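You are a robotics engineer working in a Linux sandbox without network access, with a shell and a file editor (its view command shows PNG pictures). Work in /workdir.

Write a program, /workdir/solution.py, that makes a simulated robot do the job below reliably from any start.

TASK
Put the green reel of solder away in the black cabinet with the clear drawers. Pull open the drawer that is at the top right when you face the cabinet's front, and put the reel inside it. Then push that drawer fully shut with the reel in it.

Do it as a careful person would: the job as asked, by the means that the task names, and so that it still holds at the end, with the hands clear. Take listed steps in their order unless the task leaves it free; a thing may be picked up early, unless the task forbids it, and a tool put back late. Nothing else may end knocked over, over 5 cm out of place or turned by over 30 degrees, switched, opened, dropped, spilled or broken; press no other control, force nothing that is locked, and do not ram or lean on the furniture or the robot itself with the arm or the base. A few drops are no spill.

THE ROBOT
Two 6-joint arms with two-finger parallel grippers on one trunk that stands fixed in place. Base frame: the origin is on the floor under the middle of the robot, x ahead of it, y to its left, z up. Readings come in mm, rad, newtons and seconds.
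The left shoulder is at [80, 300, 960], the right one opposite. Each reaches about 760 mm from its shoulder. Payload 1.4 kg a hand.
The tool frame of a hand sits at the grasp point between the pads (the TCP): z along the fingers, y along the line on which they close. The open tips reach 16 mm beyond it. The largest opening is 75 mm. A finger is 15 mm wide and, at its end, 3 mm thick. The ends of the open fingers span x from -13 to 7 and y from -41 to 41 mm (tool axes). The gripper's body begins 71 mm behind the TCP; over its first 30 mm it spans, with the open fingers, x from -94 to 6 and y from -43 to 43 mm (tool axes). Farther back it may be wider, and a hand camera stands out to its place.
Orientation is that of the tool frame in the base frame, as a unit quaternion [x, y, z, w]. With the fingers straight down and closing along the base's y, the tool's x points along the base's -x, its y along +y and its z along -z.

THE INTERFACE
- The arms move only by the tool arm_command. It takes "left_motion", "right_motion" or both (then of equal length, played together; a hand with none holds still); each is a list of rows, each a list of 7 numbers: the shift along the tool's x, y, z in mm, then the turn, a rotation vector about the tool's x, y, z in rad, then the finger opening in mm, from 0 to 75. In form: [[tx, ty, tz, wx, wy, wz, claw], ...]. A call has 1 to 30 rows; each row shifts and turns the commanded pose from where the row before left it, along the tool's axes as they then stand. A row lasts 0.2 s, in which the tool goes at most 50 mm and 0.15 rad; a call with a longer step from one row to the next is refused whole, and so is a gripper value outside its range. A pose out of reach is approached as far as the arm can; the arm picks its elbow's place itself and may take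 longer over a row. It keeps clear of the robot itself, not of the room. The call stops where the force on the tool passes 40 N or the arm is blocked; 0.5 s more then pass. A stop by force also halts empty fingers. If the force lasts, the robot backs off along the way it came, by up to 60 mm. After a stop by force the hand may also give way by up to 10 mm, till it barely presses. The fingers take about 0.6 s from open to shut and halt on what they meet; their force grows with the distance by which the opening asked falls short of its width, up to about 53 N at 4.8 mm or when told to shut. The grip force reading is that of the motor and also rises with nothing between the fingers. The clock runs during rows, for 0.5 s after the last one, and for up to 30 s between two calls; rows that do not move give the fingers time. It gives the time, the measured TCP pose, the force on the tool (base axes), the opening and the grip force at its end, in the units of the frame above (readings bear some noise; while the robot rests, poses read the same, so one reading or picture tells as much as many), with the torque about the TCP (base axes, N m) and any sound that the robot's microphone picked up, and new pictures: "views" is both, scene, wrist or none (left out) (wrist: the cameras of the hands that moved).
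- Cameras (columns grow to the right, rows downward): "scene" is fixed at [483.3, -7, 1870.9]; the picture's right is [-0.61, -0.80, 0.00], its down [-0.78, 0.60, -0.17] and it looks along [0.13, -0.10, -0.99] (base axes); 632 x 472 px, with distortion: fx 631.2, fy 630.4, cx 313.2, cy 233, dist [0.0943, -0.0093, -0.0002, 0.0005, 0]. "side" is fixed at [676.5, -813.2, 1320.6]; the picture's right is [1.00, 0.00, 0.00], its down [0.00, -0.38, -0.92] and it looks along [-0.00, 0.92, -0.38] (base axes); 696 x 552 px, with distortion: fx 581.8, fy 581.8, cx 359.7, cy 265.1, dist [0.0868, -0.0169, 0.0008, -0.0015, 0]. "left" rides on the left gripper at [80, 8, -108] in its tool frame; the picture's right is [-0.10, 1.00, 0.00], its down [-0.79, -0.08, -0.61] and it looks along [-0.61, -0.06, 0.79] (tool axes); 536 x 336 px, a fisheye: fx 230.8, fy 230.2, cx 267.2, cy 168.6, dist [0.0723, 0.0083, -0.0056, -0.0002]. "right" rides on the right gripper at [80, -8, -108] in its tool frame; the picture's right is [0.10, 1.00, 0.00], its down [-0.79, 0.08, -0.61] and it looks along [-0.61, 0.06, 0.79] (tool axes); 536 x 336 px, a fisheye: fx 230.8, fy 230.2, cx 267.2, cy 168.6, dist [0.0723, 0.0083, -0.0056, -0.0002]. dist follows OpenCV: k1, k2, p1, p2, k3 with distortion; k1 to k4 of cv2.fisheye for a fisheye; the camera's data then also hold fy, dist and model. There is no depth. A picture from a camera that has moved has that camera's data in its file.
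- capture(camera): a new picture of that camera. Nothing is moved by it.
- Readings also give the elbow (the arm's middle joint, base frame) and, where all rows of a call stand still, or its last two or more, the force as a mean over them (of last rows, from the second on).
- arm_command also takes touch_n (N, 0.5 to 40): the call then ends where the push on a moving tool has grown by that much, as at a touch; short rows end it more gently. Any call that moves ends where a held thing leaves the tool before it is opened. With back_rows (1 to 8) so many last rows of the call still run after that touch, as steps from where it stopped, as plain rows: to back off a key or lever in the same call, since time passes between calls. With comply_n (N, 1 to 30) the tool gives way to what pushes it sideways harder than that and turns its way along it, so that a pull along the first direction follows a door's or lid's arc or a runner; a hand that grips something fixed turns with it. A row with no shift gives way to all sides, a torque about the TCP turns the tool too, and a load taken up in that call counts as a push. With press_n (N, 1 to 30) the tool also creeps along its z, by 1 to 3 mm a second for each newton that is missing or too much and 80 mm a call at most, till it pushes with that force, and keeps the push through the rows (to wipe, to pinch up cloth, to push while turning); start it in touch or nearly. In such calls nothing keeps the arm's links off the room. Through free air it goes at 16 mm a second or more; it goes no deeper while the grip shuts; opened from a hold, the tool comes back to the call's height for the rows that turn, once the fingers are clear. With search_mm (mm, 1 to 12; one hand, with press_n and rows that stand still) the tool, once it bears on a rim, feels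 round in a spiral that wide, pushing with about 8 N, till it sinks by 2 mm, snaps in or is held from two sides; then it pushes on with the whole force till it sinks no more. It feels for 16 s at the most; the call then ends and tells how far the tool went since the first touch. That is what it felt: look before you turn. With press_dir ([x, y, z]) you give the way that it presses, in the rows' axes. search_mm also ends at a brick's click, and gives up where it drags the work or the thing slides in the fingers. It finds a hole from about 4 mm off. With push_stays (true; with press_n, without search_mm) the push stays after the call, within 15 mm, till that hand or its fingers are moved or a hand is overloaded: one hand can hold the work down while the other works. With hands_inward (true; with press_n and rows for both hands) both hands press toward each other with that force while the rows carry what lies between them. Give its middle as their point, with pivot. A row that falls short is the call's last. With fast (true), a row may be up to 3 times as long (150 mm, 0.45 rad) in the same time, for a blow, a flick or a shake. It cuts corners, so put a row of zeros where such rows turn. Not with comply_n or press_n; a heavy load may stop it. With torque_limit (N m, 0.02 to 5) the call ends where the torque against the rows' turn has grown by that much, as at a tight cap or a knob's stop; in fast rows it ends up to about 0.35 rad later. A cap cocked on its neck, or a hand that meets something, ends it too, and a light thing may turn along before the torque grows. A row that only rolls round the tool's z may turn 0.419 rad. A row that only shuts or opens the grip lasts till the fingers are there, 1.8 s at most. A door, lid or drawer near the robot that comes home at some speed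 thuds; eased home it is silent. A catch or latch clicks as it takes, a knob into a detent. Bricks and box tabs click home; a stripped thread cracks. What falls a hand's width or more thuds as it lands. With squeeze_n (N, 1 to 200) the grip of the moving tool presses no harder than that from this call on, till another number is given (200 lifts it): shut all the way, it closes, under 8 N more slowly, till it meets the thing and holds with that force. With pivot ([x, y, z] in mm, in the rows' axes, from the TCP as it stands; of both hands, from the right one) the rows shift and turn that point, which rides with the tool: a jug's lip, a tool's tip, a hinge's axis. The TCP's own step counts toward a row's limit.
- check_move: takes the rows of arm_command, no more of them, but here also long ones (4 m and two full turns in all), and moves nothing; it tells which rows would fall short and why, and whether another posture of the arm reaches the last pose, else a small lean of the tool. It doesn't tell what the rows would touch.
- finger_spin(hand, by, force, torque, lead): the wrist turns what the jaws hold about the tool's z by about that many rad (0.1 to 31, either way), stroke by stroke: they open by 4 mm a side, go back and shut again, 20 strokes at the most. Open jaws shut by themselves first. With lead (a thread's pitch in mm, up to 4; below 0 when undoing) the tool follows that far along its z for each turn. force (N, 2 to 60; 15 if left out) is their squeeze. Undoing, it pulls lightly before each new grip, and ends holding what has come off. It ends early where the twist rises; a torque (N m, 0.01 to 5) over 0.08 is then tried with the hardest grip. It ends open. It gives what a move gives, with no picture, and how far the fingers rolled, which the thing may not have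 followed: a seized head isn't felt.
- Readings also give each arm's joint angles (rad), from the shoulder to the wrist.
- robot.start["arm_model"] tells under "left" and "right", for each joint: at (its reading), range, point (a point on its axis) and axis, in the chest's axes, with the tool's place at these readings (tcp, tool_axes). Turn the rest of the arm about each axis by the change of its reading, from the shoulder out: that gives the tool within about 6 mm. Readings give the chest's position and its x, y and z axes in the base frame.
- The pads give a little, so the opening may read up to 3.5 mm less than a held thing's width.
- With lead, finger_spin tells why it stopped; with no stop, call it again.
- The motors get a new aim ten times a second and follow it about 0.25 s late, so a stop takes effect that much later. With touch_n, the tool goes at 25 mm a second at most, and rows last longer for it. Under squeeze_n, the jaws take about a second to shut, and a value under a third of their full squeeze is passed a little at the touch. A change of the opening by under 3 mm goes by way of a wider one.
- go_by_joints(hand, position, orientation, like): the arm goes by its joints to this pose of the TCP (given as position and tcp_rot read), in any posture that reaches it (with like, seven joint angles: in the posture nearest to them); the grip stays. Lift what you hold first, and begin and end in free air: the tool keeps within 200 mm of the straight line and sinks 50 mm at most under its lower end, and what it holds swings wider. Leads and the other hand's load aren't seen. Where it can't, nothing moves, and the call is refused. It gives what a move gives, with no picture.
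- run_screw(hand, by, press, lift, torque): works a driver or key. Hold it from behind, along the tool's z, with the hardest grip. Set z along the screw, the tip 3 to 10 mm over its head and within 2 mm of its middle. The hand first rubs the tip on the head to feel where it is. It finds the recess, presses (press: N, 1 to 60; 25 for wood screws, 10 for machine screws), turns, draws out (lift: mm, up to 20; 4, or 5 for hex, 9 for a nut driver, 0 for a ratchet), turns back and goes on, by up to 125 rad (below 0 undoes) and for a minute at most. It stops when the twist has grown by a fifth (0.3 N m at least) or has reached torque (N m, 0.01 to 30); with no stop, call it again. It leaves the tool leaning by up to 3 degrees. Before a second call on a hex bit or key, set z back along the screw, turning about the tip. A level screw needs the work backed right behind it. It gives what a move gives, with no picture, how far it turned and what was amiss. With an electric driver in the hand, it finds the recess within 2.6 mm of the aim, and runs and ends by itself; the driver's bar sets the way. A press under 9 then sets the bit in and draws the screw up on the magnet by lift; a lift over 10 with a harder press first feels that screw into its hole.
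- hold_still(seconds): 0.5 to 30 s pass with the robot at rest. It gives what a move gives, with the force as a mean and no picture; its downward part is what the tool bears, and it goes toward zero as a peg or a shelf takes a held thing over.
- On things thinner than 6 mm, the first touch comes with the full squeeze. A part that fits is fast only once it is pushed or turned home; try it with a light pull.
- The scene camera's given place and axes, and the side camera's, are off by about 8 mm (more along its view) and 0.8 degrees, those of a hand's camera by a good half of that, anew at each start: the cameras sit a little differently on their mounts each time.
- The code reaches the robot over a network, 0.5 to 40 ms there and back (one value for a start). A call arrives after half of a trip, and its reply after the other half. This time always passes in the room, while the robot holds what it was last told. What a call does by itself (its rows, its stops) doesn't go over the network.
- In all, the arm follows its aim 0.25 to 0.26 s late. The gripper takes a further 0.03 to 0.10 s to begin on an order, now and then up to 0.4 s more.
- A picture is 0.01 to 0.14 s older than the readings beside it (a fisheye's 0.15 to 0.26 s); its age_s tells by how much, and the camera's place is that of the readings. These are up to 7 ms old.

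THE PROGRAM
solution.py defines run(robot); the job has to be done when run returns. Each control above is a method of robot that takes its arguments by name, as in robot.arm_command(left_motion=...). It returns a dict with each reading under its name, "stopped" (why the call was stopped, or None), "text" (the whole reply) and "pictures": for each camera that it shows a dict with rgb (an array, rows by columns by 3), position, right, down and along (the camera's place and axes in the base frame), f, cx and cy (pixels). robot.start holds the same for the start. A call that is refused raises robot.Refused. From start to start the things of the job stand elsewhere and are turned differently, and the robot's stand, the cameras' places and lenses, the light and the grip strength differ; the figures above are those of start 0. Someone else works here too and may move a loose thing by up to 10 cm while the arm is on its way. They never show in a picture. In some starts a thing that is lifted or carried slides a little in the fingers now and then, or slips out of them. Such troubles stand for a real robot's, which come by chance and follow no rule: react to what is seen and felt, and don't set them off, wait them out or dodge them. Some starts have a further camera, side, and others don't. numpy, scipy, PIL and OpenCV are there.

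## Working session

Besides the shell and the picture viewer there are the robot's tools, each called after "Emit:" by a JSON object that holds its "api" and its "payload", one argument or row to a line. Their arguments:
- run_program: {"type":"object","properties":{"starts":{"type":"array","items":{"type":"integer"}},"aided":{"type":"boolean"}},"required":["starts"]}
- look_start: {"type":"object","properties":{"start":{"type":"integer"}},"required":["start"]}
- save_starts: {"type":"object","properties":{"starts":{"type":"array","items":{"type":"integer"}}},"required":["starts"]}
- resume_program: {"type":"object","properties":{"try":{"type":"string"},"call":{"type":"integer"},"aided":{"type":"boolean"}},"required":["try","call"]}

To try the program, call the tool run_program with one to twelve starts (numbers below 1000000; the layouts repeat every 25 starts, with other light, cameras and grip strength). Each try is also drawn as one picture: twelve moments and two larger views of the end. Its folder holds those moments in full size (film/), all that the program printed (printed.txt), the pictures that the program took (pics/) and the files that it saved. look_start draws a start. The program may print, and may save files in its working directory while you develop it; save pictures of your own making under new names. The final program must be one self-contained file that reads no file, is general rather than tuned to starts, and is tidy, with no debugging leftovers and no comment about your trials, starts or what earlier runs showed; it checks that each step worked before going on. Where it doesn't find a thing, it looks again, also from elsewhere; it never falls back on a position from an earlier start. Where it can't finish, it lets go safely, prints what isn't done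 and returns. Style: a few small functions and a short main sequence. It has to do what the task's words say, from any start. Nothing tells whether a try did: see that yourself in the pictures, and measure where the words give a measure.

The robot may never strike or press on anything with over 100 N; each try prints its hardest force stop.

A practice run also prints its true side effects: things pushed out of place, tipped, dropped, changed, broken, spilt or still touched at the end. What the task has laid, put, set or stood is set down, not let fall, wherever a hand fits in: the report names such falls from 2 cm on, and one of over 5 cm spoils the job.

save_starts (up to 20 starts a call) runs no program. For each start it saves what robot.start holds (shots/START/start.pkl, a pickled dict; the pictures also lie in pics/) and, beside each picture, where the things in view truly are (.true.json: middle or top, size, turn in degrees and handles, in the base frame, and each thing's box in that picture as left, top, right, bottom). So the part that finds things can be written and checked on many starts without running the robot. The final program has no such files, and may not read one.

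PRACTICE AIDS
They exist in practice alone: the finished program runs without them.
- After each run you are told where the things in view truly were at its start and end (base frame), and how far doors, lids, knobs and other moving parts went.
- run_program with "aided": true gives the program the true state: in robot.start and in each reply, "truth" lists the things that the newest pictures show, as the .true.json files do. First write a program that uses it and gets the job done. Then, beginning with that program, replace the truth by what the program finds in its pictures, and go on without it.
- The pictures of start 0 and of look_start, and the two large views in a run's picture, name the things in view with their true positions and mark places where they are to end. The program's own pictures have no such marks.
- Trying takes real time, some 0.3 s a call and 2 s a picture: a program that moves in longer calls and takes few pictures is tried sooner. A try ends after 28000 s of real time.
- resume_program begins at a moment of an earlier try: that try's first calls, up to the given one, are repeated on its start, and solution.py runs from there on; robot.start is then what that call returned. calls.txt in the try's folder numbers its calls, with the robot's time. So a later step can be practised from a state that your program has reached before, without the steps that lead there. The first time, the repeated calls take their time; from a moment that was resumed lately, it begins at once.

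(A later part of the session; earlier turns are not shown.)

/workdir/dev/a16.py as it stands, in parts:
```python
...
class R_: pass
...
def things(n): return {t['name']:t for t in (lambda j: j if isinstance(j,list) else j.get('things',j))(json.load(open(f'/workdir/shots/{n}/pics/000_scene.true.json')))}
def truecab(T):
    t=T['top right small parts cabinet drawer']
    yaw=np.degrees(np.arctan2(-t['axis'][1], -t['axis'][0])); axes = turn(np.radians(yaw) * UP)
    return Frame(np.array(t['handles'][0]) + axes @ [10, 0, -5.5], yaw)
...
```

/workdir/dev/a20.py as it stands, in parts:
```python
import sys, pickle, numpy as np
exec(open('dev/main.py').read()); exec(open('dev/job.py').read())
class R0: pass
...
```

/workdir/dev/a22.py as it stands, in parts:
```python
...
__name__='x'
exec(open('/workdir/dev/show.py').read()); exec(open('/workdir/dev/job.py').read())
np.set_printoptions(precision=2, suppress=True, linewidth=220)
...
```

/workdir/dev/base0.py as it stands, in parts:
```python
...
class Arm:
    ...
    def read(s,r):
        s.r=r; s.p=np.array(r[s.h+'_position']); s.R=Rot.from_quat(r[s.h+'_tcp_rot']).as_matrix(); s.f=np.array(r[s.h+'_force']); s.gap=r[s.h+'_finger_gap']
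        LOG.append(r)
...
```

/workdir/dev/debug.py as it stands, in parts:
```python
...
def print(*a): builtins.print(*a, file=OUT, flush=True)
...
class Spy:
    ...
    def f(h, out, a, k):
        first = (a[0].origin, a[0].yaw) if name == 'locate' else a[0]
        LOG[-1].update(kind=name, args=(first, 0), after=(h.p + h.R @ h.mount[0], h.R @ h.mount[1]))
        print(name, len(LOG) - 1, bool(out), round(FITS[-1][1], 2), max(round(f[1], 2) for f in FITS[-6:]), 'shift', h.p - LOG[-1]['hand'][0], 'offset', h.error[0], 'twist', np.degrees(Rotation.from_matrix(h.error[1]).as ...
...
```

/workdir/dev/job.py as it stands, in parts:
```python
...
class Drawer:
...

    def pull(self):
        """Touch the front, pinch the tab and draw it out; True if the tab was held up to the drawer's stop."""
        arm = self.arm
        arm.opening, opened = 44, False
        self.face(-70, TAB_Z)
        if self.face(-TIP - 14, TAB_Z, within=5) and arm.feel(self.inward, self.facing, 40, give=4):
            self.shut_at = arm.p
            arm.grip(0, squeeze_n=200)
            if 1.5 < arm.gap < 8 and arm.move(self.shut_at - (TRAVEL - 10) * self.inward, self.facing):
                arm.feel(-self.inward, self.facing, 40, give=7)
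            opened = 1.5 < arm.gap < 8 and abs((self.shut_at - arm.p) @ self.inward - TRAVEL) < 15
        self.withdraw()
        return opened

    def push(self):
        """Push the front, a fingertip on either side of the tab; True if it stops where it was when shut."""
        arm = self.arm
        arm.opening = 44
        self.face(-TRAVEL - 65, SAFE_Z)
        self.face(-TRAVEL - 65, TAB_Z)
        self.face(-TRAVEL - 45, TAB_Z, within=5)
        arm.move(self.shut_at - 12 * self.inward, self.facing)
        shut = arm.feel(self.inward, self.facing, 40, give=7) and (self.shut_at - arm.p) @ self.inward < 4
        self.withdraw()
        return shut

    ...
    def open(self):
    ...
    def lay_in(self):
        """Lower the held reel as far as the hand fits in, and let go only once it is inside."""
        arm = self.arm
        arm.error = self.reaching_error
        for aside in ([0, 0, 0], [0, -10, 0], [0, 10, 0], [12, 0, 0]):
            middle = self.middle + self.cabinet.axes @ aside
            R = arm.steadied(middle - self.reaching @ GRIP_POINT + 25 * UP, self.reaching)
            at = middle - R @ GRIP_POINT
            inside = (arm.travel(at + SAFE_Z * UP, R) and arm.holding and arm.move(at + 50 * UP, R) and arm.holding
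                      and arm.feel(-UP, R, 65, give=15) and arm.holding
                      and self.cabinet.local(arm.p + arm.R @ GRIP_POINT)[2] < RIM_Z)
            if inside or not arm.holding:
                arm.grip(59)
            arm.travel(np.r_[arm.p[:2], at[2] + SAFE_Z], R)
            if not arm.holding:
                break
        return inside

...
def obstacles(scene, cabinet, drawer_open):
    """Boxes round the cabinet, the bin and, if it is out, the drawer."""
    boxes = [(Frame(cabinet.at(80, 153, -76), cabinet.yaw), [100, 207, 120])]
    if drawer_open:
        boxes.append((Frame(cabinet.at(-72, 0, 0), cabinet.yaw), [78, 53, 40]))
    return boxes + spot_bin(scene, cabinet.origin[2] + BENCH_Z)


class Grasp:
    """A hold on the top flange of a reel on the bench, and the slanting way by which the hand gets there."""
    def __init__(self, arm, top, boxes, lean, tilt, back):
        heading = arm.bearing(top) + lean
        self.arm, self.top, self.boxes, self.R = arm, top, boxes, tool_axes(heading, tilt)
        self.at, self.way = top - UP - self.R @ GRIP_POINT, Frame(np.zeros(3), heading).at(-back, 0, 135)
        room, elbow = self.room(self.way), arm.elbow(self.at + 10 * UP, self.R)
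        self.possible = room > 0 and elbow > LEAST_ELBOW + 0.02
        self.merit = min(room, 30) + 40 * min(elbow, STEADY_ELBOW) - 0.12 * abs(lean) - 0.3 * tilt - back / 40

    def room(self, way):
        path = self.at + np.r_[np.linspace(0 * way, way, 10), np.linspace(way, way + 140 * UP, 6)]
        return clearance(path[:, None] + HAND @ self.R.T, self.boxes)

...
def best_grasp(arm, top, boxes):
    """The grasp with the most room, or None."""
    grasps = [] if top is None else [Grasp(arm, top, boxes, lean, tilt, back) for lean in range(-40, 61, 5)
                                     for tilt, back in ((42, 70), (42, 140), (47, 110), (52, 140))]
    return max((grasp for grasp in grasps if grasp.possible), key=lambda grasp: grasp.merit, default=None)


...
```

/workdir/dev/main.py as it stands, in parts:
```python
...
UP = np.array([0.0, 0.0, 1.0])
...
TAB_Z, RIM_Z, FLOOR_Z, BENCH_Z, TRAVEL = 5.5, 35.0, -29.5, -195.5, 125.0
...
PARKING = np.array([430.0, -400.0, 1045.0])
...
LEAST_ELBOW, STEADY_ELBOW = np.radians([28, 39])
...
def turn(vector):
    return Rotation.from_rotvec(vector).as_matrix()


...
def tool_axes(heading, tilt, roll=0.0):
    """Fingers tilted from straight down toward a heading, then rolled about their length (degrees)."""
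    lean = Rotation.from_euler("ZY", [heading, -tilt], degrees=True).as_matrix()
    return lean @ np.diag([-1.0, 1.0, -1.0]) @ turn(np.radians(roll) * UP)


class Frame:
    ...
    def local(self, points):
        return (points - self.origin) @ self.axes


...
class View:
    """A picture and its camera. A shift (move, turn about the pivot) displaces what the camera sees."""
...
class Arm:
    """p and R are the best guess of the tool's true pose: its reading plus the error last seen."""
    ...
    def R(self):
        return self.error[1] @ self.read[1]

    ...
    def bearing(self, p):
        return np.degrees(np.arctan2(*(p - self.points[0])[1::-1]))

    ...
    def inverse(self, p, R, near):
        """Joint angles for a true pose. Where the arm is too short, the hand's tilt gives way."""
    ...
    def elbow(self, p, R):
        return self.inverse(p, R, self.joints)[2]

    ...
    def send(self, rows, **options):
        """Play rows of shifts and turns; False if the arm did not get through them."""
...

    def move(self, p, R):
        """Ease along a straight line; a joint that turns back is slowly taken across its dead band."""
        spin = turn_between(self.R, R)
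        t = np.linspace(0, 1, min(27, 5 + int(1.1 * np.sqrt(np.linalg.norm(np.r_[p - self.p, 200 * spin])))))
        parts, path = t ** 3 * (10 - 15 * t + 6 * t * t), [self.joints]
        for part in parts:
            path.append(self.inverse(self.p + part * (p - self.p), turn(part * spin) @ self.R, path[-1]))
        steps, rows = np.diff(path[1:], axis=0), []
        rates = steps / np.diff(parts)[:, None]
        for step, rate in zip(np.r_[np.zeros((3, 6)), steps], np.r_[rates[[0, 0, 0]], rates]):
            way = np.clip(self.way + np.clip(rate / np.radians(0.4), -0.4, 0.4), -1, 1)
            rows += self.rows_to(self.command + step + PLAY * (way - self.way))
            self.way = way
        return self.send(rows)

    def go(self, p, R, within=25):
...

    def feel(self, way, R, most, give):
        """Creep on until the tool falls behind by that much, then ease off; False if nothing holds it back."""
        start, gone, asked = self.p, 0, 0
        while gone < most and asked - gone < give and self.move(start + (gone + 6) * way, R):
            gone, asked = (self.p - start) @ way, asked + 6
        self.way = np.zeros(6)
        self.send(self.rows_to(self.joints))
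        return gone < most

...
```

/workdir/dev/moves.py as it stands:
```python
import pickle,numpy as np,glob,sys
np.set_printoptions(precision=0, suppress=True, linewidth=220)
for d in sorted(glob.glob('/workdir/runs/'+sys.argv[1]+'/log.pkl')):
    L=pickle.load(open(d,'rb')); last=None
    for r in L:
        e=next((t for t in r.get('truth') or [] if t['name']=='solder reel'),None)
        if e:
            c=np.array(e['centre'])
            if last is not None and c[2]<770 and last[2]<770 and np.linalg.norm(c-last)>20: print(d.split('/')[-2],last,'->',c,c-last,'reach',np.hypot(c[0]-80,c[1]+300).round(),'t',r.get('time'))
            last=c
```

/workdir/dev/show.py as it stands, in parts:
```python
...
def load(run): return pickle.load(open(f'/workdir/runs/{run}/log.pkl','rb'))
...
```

```bash
cd /workdir; for s in 13 10; do awk '/^PLAN/{f=1} /^LAID/{f=0} f' runs/023_start$s/out.txt | sed -e 's/lag \[[^]]*\]//' | cut -c1-190 | head -42; echo; done
```

```text
PLAN (array([60.6, 52. ]), array([ -68.8, -121.9,  135. ]), 21, 37)
 t89.0 p [ 584.9 -318.8 1055.5] [60. 69.] e41 miss [ 0.  -3.8  4.9]  f [-4.  1. -2.] gap 69.6 | 124.4 ([669, -181, 754], 0) 
 t93.6 p [ 586.4 -313.1  909.3] [61. 53.] e56 miss [ 1.5  1.9 -1.3]  f [ 6. -3.  1.] gap 69.6 | 124.4 ([669, -181, 754], 0) 
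reel 31 True 0.88 0.88 shift [ -1.9 -15.4  15.4] offset [-18.4 -15.5  32.1] twist [-4.3 -2.  -0.1] p [ 584.5 -328.5  924.6]
 t97.9 p [ 622.1 -255.1  847.8] [60. 52.] e56 miss [ 2.8 -1.   4.7]  f [-3.  0.  1.] gap 69.6 | 124.4 ([669, -181, 754], 0) 
reel 33 True 0.84 0.88 shift [ -1.8  -2.3 -12.7] offset [-20.2 -17.8  19.5] twist [-2.4 -2.5 -0.2] p [ 620.3 -257.4  835.2]
 t101.6 p [ 637.7 -213.5  800.1] [61. 52.] e45 miss [-3.6  1.6  0.2]  f [-2. -1.  1.] gap 69.6 | 124.4 ([669, -181, 754], 0) 
reel 35 True 0.7 0.88 shift [ 1.1  3.9 -5.4] offset [-19.1 -13.9  14.1] twist [-0.9 -3.2 -0.2] p [ 638.8 -209.6  794.7]
 t104.9 p [ 649.7 -194.2  763.6] [62. 51.] e25 miss [ -4.   -1.1 -12.1]  f [ 8. -1. -2.] gap 69.6 | 124.4 ([669, -181, 754], 0) 
 t107.7 p [ 659.8 -192.6  792.2] [59. 52.] e27 miss [ 6.1  0.5 16.5]  f [ 8.  0. -2.] gap 69.6 | 124.4 ([669, -181, 754], 0) 
 t110.5 p [ 649.  -194.8  763.6] [61. 51.] e31 miss [ -4.7  -1.7 -12.1]  f [-5. -0.  2.] gap 69.6 | 124.4 ([668, -181, 754], 0) 
reel 39 False 0.45 0.88 shift [0. 0. 0.] offset [-19.1 -13.9  14.1] twist [-0.9 -3.2 -0.2] p [ 649.  -194.8  763.6]
 t112.2 p [ 649.  -194.8  763.5] [61. 51.] e31 miss [ -4.7  -1.7 -12.2]  f [-7.  1.  2.] gap 69.6 | 124.4 ([668, -181, 754], 0) 
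 t117.2 p [ 588.  -311.8  914.5] [60. 52.] e51 miss [3.1 3.3 3.8]  f [ 6. -1. -1.] gap 69.6 | 124.4 ([659, -181, 754], 0) 
 t121.9 p [ 583.8 -317.4 1049.2] [61. 69.] e40 miss [-1.1 -2.3 -1.5]  f [ 2. -0. -1.] gap 69.6 | 124.4 ([659, -181, 754], 0) 
PICKED False
 t127.6 p [ 430.6 -399.3 1046.8] [ 1. 50.] e108 miss [0.6 0.7 1.8]  f [ 3. -1. -0.] gap 69.6 | 124.4 ([659, -181, 754], 0) 
FOUND [-126.9 -107.4 -167.5] true (array([-128. , -108. , -181.5]), 0)
PLAN (array([60.7, 52. ]), array([ -68.5, -122.1,  135. ]), 21, 45)
 t134.4 p [ 576.3 -320.2 1047.5] [60. 66.] e40 miss [ 0.1 -5.  -3.1]  f [-4.  2. -1.] gap 69.6 | 124.4 ([659, -181, 754], 0) 
 t139.0 p [ 578.  -313.   912.1] [61. 53.] e60 miss [1.8 2.2 1.5]  f [-0. -1.  2.] gap 69.6 | 124.4 ([659, -181, 754], 0) 
reel 47 True 0.8 0.88 shift [ -0.1 -15.4  12.2] offset [-16.6 -15.6  29. ] twist [-3.8 -2.2 -0.2] p [ 577.9 -328.5  924.3]
 t143.4 p [ 611.1 -255.7  843.2] [61. 52.] e61 miss [ 0.7 -1.5  0.1]  f [ 0. -1.  0.] gap 69.6 | 124.4 ([659, -181, 754], 0) 
reel 49 True 0.95 0.95 shift [ -2.1  -1.7 -12.8] offset [-18.7 -17.2  16.1] twist [-1.2 -3.3 -0.2] p [ 609.  -257.3  830.3]
 t147.1 p [ 630.6 -214.8  799.3] [61. 52.] e48 miss [-1.7  0.3 -0.6]  f [-8.  0.  3.] gap 69.6 | 124.4 ([659, -181, 754], 0) 
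reel 51 True 0.84 0.95 shift [ 1.6  3.7 -2.5] offset [-17.  -13.5  13.7] twist [ 0.4 -3.4 -0.3] p [ 632.3 -211.1  796.9]
 t150.4 p [ 642.2 -193.3  774.4] [61. 52.] e41 miss [-2.5 -0.1 -1.2]  f [-7. -0.  1.] gap 69.6 | 124.4 ([659, -181, 754], 0) 
reel 53 True 0.8 0.95 shift [-1.   0.1 -0.3] offset [-18.  -13.3  13.4] twist [ 0.4 -4.5 -0.3] p [ 641.2 -193.1  774.1]
 t152.7 p [ 644.1 -192.6  775. ] [60. 53.] e41 miss [-0.6  0.5 -0.6]  f [-3. -0.  1.] gap 52.9 | 124.4 ([658, -181, 754], 0) 
 t156.1 p [ 642.8 -189.5  860.2] [60. 58.] e46 miss [ -1.9   3.6 -50.4]  f [1. 0. 0.] gap 24.8 | 124.4 ([649, -179, 754], 0) stopped in row 14 (right hand): the held thing left the tool; the
 t159.6 p [ 643.8 -192.6  903.4] [61. 60.] e42 miss [-0.9  0.5 -7.2]  f [ 2.  0. -2.] gap 0.0 | 124.4 ([649, -179, 754], 0) 
 t164.4 p [ 646.  -194.8 1052.7] [60. 75.] e40 miss [ 1.3 -1.7  2.1]  f [ 9. -0.  0.] gap 0.0 | 124.4 ([649, -179, 754], 0) 
PICKED False
 t170.7 p [ 429.  -400.2 1046.4] [ 1. 50.] e107 miss [-1.  -0.2  1.4]  f [ 4.  0. -1.] gap 69.5 | 124.4 ([649, -179, 754], 0) 
FOUND [-139.  -104.6 -167.5] true (array([-138. , -106. , -181.5]), 0)
PLAN (array([66.2, 52. ]), array([ -56.5, -128.1,  135. ]), 22, 43)
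 t178.2 p [ 576.4 -321.4 1049.2] [66. 79.] e41 miss [-0.2 -3.  -1.4]  f [-6.  4. -1.] gap 69.5 | 124.4 ([649, -179, 754], 0) 
 t183.1 p [ 576.9 -316.6  907.4] [67. 53.] e46 miss [ 0.3  1.8 -3.2]  f [ 7. -4.  2.] gap 69.5 | 124.4 ([649, -179, 754], 0) 
reel 62 True 1.0 1.0 shift [ -2.4 -12.3  16.9] offset [-18.9 -12.4  33.7] twist [-5.7 -1.9 -0.1] p [ 574.5 -328.9  924.3]
 t187.4 p [ 605.3 -257.7  846.3] [66. 51.] e55 miss [ 0.4 -3.4  3.2]  f [-2. -1.  1.] gap 69.5 | 124.4 ([649, -179, 754], 0) 
reel 64 True 0.96 1.0 shift [ -1.5  -3.8 -19. ] offset [-20.4 -16.2  14.7] twist [-1.1 -4.  -0.3] p [ 603.8 -261.5  827.3]
 t191.2 p [ 622.7 -211.5  802. ] [67. 52.] e39 miss [-0.2  1.9  2.1]  f [-11.  -0.   1.] gap 69.5 | 124.4 ([649, -179, 754], 0) 

PLAN (array([38.2, 47. ]), array([-86.4, -68.1, 135. ]), 32, 101)
 t91.6 p [ 471.  -155.3 1043. ] [38. 47.] e92 miss [-2.1 -0.5 -0.5]  f [1. 0. 1.] gap 70.0 | 123.9 ([571, -120, 754], 0) 
 t96.0 p [ 473.4 -154.4  905.1] [38. 47.] e118 miss [0.3 0.4 1.6]  f [-2. -2.  1.] gap 70.0 | 123.9 ([571, -120, 754], 0) 
reel 32 True 0.96 0.96 shift [ 8.3  7.1 15.2] offset [-7.4 31.5 -8.3] twist [-4.7  5.2  1.5] p [ 481.7 -147.3  920.3]
 t100.0 p [ 516.8 -120.1  835.8] [38. 47.] e118 miss [ 0.5  0.6 -0.2]  f [-4. -0.  0.] gap 70.0 | 123.9 ([571, -120, 754], 0) 
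reel 34 True 0.79 0.96 shift [ 1.2 -3.5 -7.6] offset [ -6.2  28.  -15.9] twist [-4.8  4.8  1.4] p [ 518.  -123.6  828.2]
 t103.5 p [544.7 -98.7 794.3] [38. 47.] e111 miss [0.7 0.2 1.5]  f [-3. -1.  3.] gap 70.0 | 123.9 ([629, -100, 754], 0) 
reel 36 False 0.95 0.96 shift [0. 0. 0.] offset [ -6.2  28.  -15.9] twist [-4.8  4.8  1.4] p [544.7 -98.7 794.3]
 t105.1 p [544.8 -98.6 794.4] [38. 47.] e111 miss [0.8 0.3 1.6]  f [-4. -2.  2.] gap 70.0 | 123.9 ([629, -100, 754], 0) 
 t109.7 p [ 473.  -154.4  903.7] [38. 47.] e124 miss [-0.1  0.3  0.2]  f [3. 1. 0.] gap 70.0 | 123.9 ([629, -100, 754], 0) 
 t114.3 p [ 473.8 -154.8 1042.9] [39. 47.] e97 miss [ 0.7 -0.1 -0.6]  f [-2.  0. -0.] gap 70.0 | 123.9 ([629, -100, 754], 0) 
PICKED False
 t119.9 p [ 429.3 -400.1 1041.9] [-0. 49.] e101 miss [-0.7 -0.1 -3.1]  f [-0.  1. -1.] gap 70.0 | 123.9 ([629, -100, 754], 0) 
FOUND [ -74.8  -51.1 -167.5] true (array([ -71.5,  -53. , -181.5]), 0)
PLAN (array([42.9, 52. ]), array([-102.5,  -95.3,  135. ]), 4, 83)
 t126.4 p [ 513.5 -161.  1044.5] [42. 52.] e87 miss [-0.5  0.6  1.4]  f [-5. -0. -3.] gap 70.0 | 123.9 ([629, -100, 754], 0) 
 t131.0 p [ 516.4 -161.4  905.9] [43. 52.] e111 miss [2.4 0.2 2.8]  f [-0.  1.  2.] gap 70.0 | 123.9 ([629, -100, 754], 0) 
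reel 44 True 0.89 0.96 shift [ 9.7  9.7 17.2] offset [-6.  34.1 -6.3] twist [-4.7  5.8  1.5] p [ 526.1 -151.7  923.1]
 t135.3 p [ 565.  -114.1  836.5] [43. 52.] e109 miss [-0.3 -0.2  0.8]  f [-4. -1.  2.] gap 70.0 | 123.9 ([629, -100, 754], 0) 
reel 46 True 0.98 0.98 shift [ -0.1  -8.7 -11.1] offset [ -6.1  25.3 -17.4] twist [-2.7  5.1  1.5] p [ 564.9 -122.9  825.4]
 t138.9 p [598.1 -83.8 792.8] [43. 52.] e96 miss [-0.  -0.4  0.4]  f [-5. -2.  2.] gap 70.0 | 123.9 ([629, -100, 754], 0) 
reel 48 True 0.98 0.98 shift [ 0.7  0.8 -2.7] offset [ -5.5  26.1 -20.1] twist [-2.5  4.   1.5] p [598.7 -83.  790.1]
 t142.2 p [618.6 -67.7 770.5] [42. 52.] e88 miss [ 2.1 -1.5  2.4]  f [-5. -2.  2.] gap 70.0 | 123.9 ([629, -100, 754], 0) 
reel 50 True 0.74 0.98 shift [ 0.6  0.4 -0.4] offset [ -4.9  26.6 -20.5] twist [-2.1  4.1  1.5] p [619.2 -67.2 770.1]
 t144.6 p [617.9 -64.9 768. ] [43. 52.] e87 miss [ 1.4  1.3 -0.1]  f [-4. -1.  2.] gap 52.7 | 123.9 ([629, -99, 754], 0) 
 t148.2 p [ 552.9 -123.6  851.9] [43. 52.] e109 miss [ 38.9  37.9 -51.2]  f [-1. -0.  1.] gap 28.0 | 123.9 ([600, -118, 754], 0) stopped in row 16 (right hand): the held thing left the tool;
 t152.0 p [ 514.7 -160.8  899.7] [43. 52.] e115 miss [ 0.7  0.7 -3.4]  f [ 4.  1. -0.] gap 0.0 | 123.9 ([600, -118, 754], 0) 
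 t156.6 p [ 512.4 -163.  1041.5] [43. 52.] e90 miss [-1.6 -1.5 -1.6]  f [-3.  1. -2.] gap 0.0 | 123.9 ([600, -118, 754], 0) 
PICKED False
 t162.2 p [ 431.9 -399.4 1043.8] [ 0. 50.] e101 miss [ 1.9  0.6 -1.2]  f [-2.  2. -2.] gap 70.4 | 123.9 ([600, -118, 754], 0) 
FOUND [ -81.4  -82.8 -167.5] true (array([ -79.3,  -86.3, -181.5]), 0)
PLAN (array([37.3, 52. ]), array([-111.3,  -84.9,  135. ]), 22, 96)
 t168.6 p [ 476.7 -169.4 1043. ] [37. 52.] e99 miss [-1.2 -0.6 -0.1]  f [-4. -1. -2.] gap 70.4 | 123.9 ([600, -118, 754], 0) 
 t173.2 p [ 477.5 -168.5  902.6] [37. 52.] e123 miss [-0.4  0.3 -0.5]  f [-0. -1.  2.] gap 70.4 | 123.9 ([600, -118, 754], 0) 
reel 59 True 0.91 0.98 shift [11.6  6.7 17.3] offset [-4.1 31.2 -6.2] twist [-4.5  6.2  1.5] p [ 489.1 -161.7  919.9]
 t177.5 p [ 534.6 -125.8  838.5] [38. 52.] e120 miss [1.1 0.5 2.8]  f [-2. -2.  1.] gap 70.4 | 123.9 ([600, -118, 754], 0) 
reel 61 True 0.96 0.98 shift [ -0.   -5.4 -11.9] offset [ -4.1  25.7 -18.1] twist [-2.6  4.8  1.5] p [ 534.6 -131.3  826.6]
 t181.2 p [568.3 -99.4 791.3] [37. 52.] e108 miss [-0.9 -0.2 -1.1]  f [-4. -2.  2.] gap 70.4 | 123.9 ([600, -118, 754], 0) 
reel 63 True 0.95 0.98 shift [ 1.   1.  -1.7] offset [ -3.1  26.8 -19.8] twist [-2.6  4.6  1.5] p [569.3 -98.3 789.6]
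 t184.5 p [589.6 -82.8 768.7] [37. 52.] e101 miss [0.4 1.  0.6]  f [-4. -1.  2.] gap 70.4 | 123.9 ([600, -118, 754], 0) 
reel 65 True 0.82 0.98 shift [ 0.2  0.5 -0.6] offset [ -2.8  27.3 -20.4] twist [-3.   4.   1.5] p [589.9 -82.3 768.1]
 t187.1 p [590.1 -82.3 767.6] [37. 52.] e101 miss [ 0.8  1.6 -0.5]  f [-4. -1.  2.] gap 53.3 | 123.9 ([599, -117, 754], 0) 
```

```bash
cd /workdir; cat > dev/a23.py <<'E'
import sys
sys.argv=['x','g']+sys.argv[1:]
ns=sys.argv[2:]; sys.argv=['x','g']
exec(open('/workdir/dev/a16.py').read())
for n in map(int,ns):
    rob=R_(); rob.start=pickle.load(open(f'/workdir/shots/{n}/start.pkl','rb')); arm=Arm(rob); T=things(n); cab=truecab(T)
    arm.joints=arm.inverse(PARKING,tool_axes(0,50),arm.joints); arm.error=np.array([-8.,0,12]),turn(np.radians([0,-3,0]))
    sc=View(rob.start['pictures']['scene']); bo=obstacles(sc,cab,True)
    top=np.array(T['solder reel']['centre'])+14*UP
    print(n,cab.local(top), [ (cab.local(f.origin),np.array(h)) for f,h in bo[2:]])
    for tilt,back in ((42, 70), (42, 140), (47, 110), (52, 140),(52,70)):
        print(tilt,back,' '.join(f'{l}:{g.room(g.way):.0f}/e{np.degrees(arm.elbow(g.at,g.R)):.0f}' for l in range(-20,61,10) for g in [Grasp(arm,top,bo,l,tilt,back)]))
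    g=best_grasp(arm,top,bo); print('  best',np.degrees(np.arctan2(g.R[1,2],g.R[0,2]))-arm.bearing(top),np.degrees(np.arccos(-g.R[2,2])))
E
python3 dev/a23.py 0 2 5 8 9 13 14 15 18 20 21 24 1 11
```

```text
0 [ -98.  -124.  -167.5] [(array([-230. ,    7. , -195.5]), array([ 81., 123., 125.]))]
42 70 -20:-17/e28 -10:-8/e36 0:-4/e39 10:-2/e36 20:2/e28 30:7/e28 40:7/e28 50:7/e28 60:7/e28
42 140 -20:-20/e28 -10:-8/e36 0:-4/e39 10:-2/e36 20:2/e28 30:7/e28 40:7/e28 50:7/e28 60:7/e28
47 110 -20:-21/e47 -10:-8/e52 0:-5/e54 10:-0/e52 20:5/e47 30:9/e37 40:9/e28 50:10/e28 60:14/e28
52 140 -20:-24/e58 -10:-8/e62 0:-4/e64 10:2/e62 20:8/e58 30:11/e50 40:13/e34 50:16/e28 60:22/e28
52 70 -20:-19/e58 -10:-8/e62 0:-4/e64 10:2/e62 20:8/e58 30:11/e50 40:13/e34 50:16/e28 60:22/e28
  best 25.0 46.99999999999999
2 [-106.  -147.  -167.5] [(array([-242. ,    8.5, -195.5]), array([ 79.5, 120. , 125. ]))]
42 70 -20:4/e42 -10:16/e47 0:21/e48 10:23/e47 20:27/e41 30:21/e29 40:19/e28 50:23/e28 60:28/e28
42 140 -20:-2/e42 -10:14/e47 0:21/e48 10:23/e47 20:27/e41 30:21/e29 40:19/e28 50:23/e28 60:28/e28
47 110 -20:-0/e55 -10:15/e59 0:21/e60 10:25/e59 20:27/e55 30:24/e47 40:27/e30 50:31/e28 60:36/e28
52 140 -20:-4/e64 -10:14/e68 0:22/e69 10:26/e68 20:28/e64 30:30/e57 40:34/e45 50:39/e28 60:45/e28
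52 70 -20:3/e64 -10:15/e68 0:22/e69 10:26/e68 20:28/e64 30:30/e57 40:34/e45 50:39/e28 60:45/e28
  best 20.0 42.00000000000001
5 [-104.  -120.  -167.5] [(array([-248. ,   19. , -195.5]), array([ 81., 120., 125.]))]
42 70 -20:-10/e36 -10:1/e42 0:5/e44 10:6/e42 20:11/e35 30:16/e28 40:9/e28 50:8/e28 60:12/e28
42 140 -20:-14/e36 -10:1/e42 0:5/e44 10:6/e42 20:11/e35 30:17/e28 40:9/e28 50:8/e28 60:12/e28
47 110 -20:-13/e51 -10:1/e56 0:6/e57 10:8/e55 20:14/e51 30:14/e42 40:12/e28 50:16/e28 60:21/e28
52 140 -20:-15/e61 -10:1/e65 0:5/e66 10:10/e65 20:17/e61 30:15/e54 40:19/e40 50:23/e28 60:30/e28
52 70 -20:-11/e61 -10:1/e65 0:5/e66 10:10/e65 20:17/e61 30:15/e54 40:19/e40 50:23/e28 60:30/e28
  best 24.999999999999996 46.99999999999999
8 [-133.  -118.  -167.5] [(array([-236. ,   25. , -195.5]), array([ 78., 120., 125.]))]
42 70 -20:-2/e58 -10:8/e61 0:10/e62 10:9/e61 20:9/e57 30:9/e51 40:10/e39 50:14/e28 60:19/e28
42 140 -20:-6/e58 -10:8/e61 0:10/e62 10:9/e61 20:9/e57 30:9/e51 40:10/e39 50:14/e28 60:19/e28
47 110 -20:-6/e67 -10:8/e71 0:11/e72 10:13/e70 20:14/e67 30:15/e61 40:18/e51 50:22/e32 60:28/e28
52 140 -20:-10/e75 -10:8/e78 0:12/e79 10:17/e78 20:18/e75 30:21/e69 40:25/e60 50:30/e44 60:37/e28
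52 70 -20:-5/e75 -10:8/e78 0:12/e79 10:17/e78 20:18/e75 30:21/e69 40:25/e60 50:30/e44 60:37/e28
  best 50.0 51.99999999999999
9 [-132.  -109.  -167.5] [(array([-233. ,   16. , -195.5]), array([ 81., 120., 125.]))]
42 70 -20:-21/e56 -10:-13/e60 0:-11/e61 10:-8/e60 20:-3/e56 30:4/e49 40:7/e37 50:7/e28 60:7/e28
42 140 -20:-24/e56 -10:-13/e60 0:-11/e61 10:-8/e60 20:-3/e56 30:4/e49 40:7/e37 50:7/e28 60:7/e28
47 110 -20:-23/e66 -10:-13/e69 0:-10/e70 10:-5/e69 20:1/e66 30:8/e60 40:9/e49 50:9/e28 60:11/e28
52 140 -20:-25/e74 -10:-13/e77 0:-9/e78 10:-3/e77 20:4/e74 30:7/e68 40:11/e58 50:13/e42 60:18/e28
52 70 -20:-23/e74 -10:-13/e77 0:-9/e78 10:-3/e77 20:4/e74 30:7/e68 40:11/e58 50:13/e42 60:18/e28
  best 50.0 51.99999999999999
13 [-118.  -108.  -167.5] [(array([-252.5,   20.5, -195.5]), array([ 79.5, 121.5, 125. ]))]
42 70 -20:-17/e46 -10:-7/e51 0:-5/e52 10:-3/e51 20:2/e46 30:6/e37 40:7/e28 50:7/e28 60:7/e28
42 140 -20:-19/e46 -10:-8/e51 0:-3/e52 10:-3/e51 20:2/e46 30:8/e37 40:7/e28 50:7/e28 60:7/e28
47 110 -20:-20/e58 -10:-8/e62 0:-5/e63 10:-1/e62 20:5/e58 30:9/e51 40:9/e37 50:10/e28 60:14/e28
52 140 -20:-22/e67 -10:-7/e71 0:-4/e72 10:2/e71 20:9/e67 30:11/e60 40:13/e49 50:17/e28 60:22/e28
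52 70 -20:-19/e67 -10:-8/e71 0:-4/e72 10:2/e71 20:9/e67 30:11/e60 40:13/e49 50:17/e28 60:22/e28
  best 45.0 51.99999999999999
14 [-107.  -120.  -167.5] [(array([-246.5,   40. , -195.5]), array([ 81. , 121.5, 125. ]))]
42 70 -20:2/e39 -10:10/e44 0:15/e46 10:14/e44 20:15/e39 30:16/e28 40:18/e28 50:22/e28 60:28/e28
42 140 -20:4/e39 -10:17/e44 0:17/e46 10:17/e44 20:18/e39 30:20/e28 40:23/e28 50:27/e28 60:31/e28
47 110 -20:5/e53 -10:16/e57 0:17/e59 10:18/e57 20:19/e53 30:23/e44 40:27/e28 50:31/e28 60:35/e28
52 140 -20:3/e63 -10:17/e67 0:19/e68 10:21/e67 20:25/e63 30:28/e55 40:31/e43 50:36/e28 60:42/e28
52 70 -20:2/e63 -10:11/e67 0:17/e68 10:19/e67 20:21/e63 30:25/e55 40:31/e43 50:36/e28 60:42/e28
  best 35.0 51.99999999999999
15 [-132.  -124.  -167.5] [(array([-234.5,    5.5, -195.5]), array([ 79.5, 121.5, 125. ]))]
42 70 -20:-17/e58 -10:-7/e61 0:-5/e62 10:-2/e61 20:3/e58 30:7/e51 40:7/e39 50:7/e28 60:7/e28
42 140 -20:-19/e58 -10:-7/e61 0:-5/e62 10:-2/e61 20:3/e58 30:7/e51 40:7/e39 50:7/e28 60:7/e28
47 110 -20:-21/e67 -10:-7/e71 0:-4/e72 10:-0/e71 20:6/e67 30:9/e61 40:9/e51 50:10/e32 60:14/e28
52 140 -20:-23/e75 -10:-7/e78 0:-3/e79 10:2/e78 20:9/e75 30:11/e69 40:13/e60 50:17/e44 60:22/e28
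52 70 -20:-19/e75 -10:-7/e78 0:-3/e79 10:2/e78 20:9/e75 30:11/e69 40:13/e60 50:17/e44 60:22/e28
  best 50.0 51.99999999999999
18 [-105.  -100.  -167.5] [(array([-230.9,   29.4, -195.5]), array([121.8,  77.9, 125. ]))]
42 70 -20:-14/e32 -10:-3/e39 0:-5/e41 10:-6/e39 20:-4/e32 30:-2/e28 40:3/e28 50:7/e28 60:9/e28
42 140 -20:-17/e32 -10:-3/e39 0:-2/e41 10:0/e39 20:4/e32 30:7/e28 40:7/e28 50:7/e28 60:9/e28
47 110 -20:-16/e49 -10:-3/e54 0:-2/e55 10:1/e54 20:5/e49 30:7/e39 40:10/e28 50:13/e28 60:18/e28
52 140 -20:-18/e60 -10:-3/e64 0:1/e65 10:5/e64 20:7/e60 30:12/e52 40:15/e37 50:20/e28 60:26/e28
52 70 -20:-14/e60 -10:-3/e64 0:-2/e65 10:1/e64 20:5/e60 30:7/e52 40:12/e37 50:19/e28 60:26/e28
  best 35.0 51.99999999999999
20 [-133.  -107.  -167.5] [(array([-243.5,   28. , -195.5]), array([ 81. , 121.5, 125. ]))]
42 70 -20:-12/e56 -10:-3/e60 0:-1/e61 10:1/e60 20:3/e56 30:6/e49 40:7/e37 50:7/e28 60:10/e28
42 140 -20:-16/e56 -10:-3/e60 0:-1/e61 10:2/e60 20:7/e56 30:7/e49 40:7/e37 50:7/e28 60:10/e28
47 110 -20:-15/e66 -10:-3/e70 0:0/e71 10:5/e69 20:9/e66 30:9/e60 40:10/e50 50:13/e29 60:18/e28
52 140 -20:-17/e74 -10:-3/e77 0:1/e78 10:7/e77 20:11/e74 30:13/e68 40:16/e59 50:21/e42 60:27/e28
52 70 -20:-13/e74 -10:-3/e77 0:1/e78 10:7/e77 20:10/e74 30:13/e68 40:16/e59 50:21/e42 60:27/e28
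  best 50.0 51.99999999999999
21 [-104.  -109.  -167.5] [(array([-234.5,   41.5, -195.5]), array([ 76.5, 121.5, 125. ]))]
42 70 -20:-7/e33 -10:-1/e40 0:4/e42 10:3/e40 20:4/e33 30:7/e28 40:10/e28 50:14/e28 60:19/e28
42 140 -20:-1/e33 -10:6/e40 0:7/e42 10:9/e40 20:10/e33 30:11/e28 40:14/e28 50:19/e28 60:25/e28
47 110 -20:-1/e50 -10:6/e54 0:7/e56 10:8/e54 20:10/e49 30:13/e40 40:17/e28 50:23/e28 60:28/e28
52 140 -20:-1/e60 -10:6/e64 0:9/e65 10:11/e64 20:15/e60 30:20/e52 40:24/e38 50:28/e28 60:33/e28
52 70 -20:-1/e60 -10:2/e64 0:7/e65 10:9/e64 20:11/e60 30:15/e52 40:20/e38 50:27/e28 60:33/e28
  best 35.0 51.99999999999999
24 [-100.  -114.  -167.5] [(array([-251. ,   47.5, -195.5]), array([ 76.5, 120. , 125. ]))]
42 70 -20:-4/e29 -10:4/e37 0:9/e39 10:8/e37 20:9/e28 30:11/e28 40:14/e28 50:17/e28 60:23/e28
42 140 -20:2/e29 -10:11/e37 0:12/e39 10:12/e37 20:13/e28 30:15/e28 40:18/e28 50:23/e28 60:28/e28
47 110 -20:-1/e47 -10:10/e52 0:12/e54 10:12/e52 20:14/e47 30:17/e37 40:22/e28 50:27/e28 60:31/e28
52 140 -20:4/e58 -10:11/e63 0:13/e64 10:16/e62 20:19/e58 30:24/e50 40:27/e34 50:31/e28 60:37/e28
52 70 -20:-5/e58 -10:4/e63 0:12/e64 10:13/e62 20:16/e58 30:20/e50 40:25/e34 50:31/e28 60:37/e28
  best 35.0 52.00000000000001
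1 [-103.  -107.  -167.5] [(array([-239. ,   38. , -195.5]), array([ 84., 120., 125.]))]
42 70 -20:-16/e43 -10:-9/e48 0:-2/e50 10:2/e48 20:1/e43 30:3/e32 40:6/e28 50:8/e28 60:11/e28
42 140 -20:-21/e43 -10:-8/e48 0:4/e50 10:5/e48 20:7/e43 30:9/e32 40:10/e28 50:8/e28 60:11/e28
47 110 -20:-21/e56 -10:-7/e60 0:4/e61 10:5/e60 20:7/e56 30:9/e48 40:12/e33 50:15/e28 60:19/e28
52 140 -20:-27/e65 -10:-10/e69 0:5/e70 10:7/e69 20:10/e65 30:13/e58 40:18/e47 50:22/e28 60:27/e28
52 70 -20:-18/e65 -10:-7/e69 0:2/e70 10:5/e69 20:7/e65 30:10/e58 40:14/e47 50:19/e28 60:26/e28
  best 40.000000000000014 52.00000000000001
11 [-127.  -104.  -167.5] [(array([-242.5,    1.1, -195.5]), array([ 77. , 120.8, 125. ]))]
42 70 -20:-41/e59 -10:-37/e63 0:-29/e64 10:-20/e63 20:-25/e59 30:-20/e53 40:-13/e42 50:-6/e28 60:-2/e28
42 140 -20:-43/e59 -10:-38/e63 0:-29/e64 10:-20/e63 20:-25/e59 30:-20/e53 40:-13/e42 50:-6/e28 60:-2/e28
47 110 -20:-46/e69 -10:-38/e72 0:-29/e73 10:-26/e72 20:-23/e69 30:-17/e63 40:-11/e53 50:-7/e36 60:-2/e28
52 140 -20:-49/e76 -10:-40/e79 0:-29/e80 10:-26/e79 20:-21/e76 30:-13/e71 40:-11/e62 50:-7/e47 60:-2/e28
52 70 -20:-46/e76 -10:-39/e79 0:-29/e80 10:-26/e79 20:-21/e76 30:-13/e71 40:-11/e62 50:-7/e47 60:-2/e28Traceback (most recent call last):
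  File "/workdir/dev/a23.py", line 13, in <module>
    g=best_grasp(arm,top,bo); print('  best',np.degrees(np.arctan2(g.R[1,2],g.R[0,2]))-arm.bearing(top),np.degrees(np.arccos(-g.R[2,2])))
                                                                   ^^^
AttributeError: 'NoneType' object has no attribute 'R'
```

```bash
cd /workdir; python3 - <<'E'
m=open('dev/main.py').read()
m=m.replace("    def move(self, p, R):","    def move(self, p, R, **options):")
m=m.replace("        return self.send(rows)\n","        return self.send(rows, **options)\n")
m=m.replace("    def feel(self, way, R, most, give):","    def feel(self, way, R, most, give, **options):")
m=m.replace("self.move(start + (gone + 6) * way, R):","self.move(start + (gone + 6) * way, R, **options):")
open('dev/main.py','w').write(m)
j=open('dev/job.py').read()
j=j.replace("arm.feel(self.inward, self.facing, 40, give=4)","self.touch()")
j=j.replace("arm.feel(self.inward, self.facing, 40, give=7) and","self.touch() and")
j=j.replace('''    def pull(self):''','''    def touch(self):
        return self.arm.feel(self.inward, self.facing, 40, give=6, touch_n=14)

    def pull(self):''')
j=j.replace("[2] < RIM_Z)","[2] < RIM_Z + 7)")
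j=j.replace("40 * min(elbow, STEADY_ELBOW)","40 * min(elbow, 0.9)")
open('dev/job.py','w').write(j)
E
cat dev/main.py dev/job.py dev/debug.py > solution.py; python3 -c "import ast;ast.parse(open('solution.py').read())"; python3 dev/moves.py '02[23]_*' | cut -c1-160
```

```text
022_start15 [ 655. -197.  754.] -> [ 585. -180.  754.] [-70.  17.   0.] reach 519.0 t 171.1
023_start10 [ 571. -120.  754.] -> [ 629. -100.  754.] [58. 20.  0.] reach 584.0 t 103.5
023_start10 [629. -99. 754.] -> [ 600. -118.  754.] [-29. -19.   0.] reach 551.0 t 148.2
```

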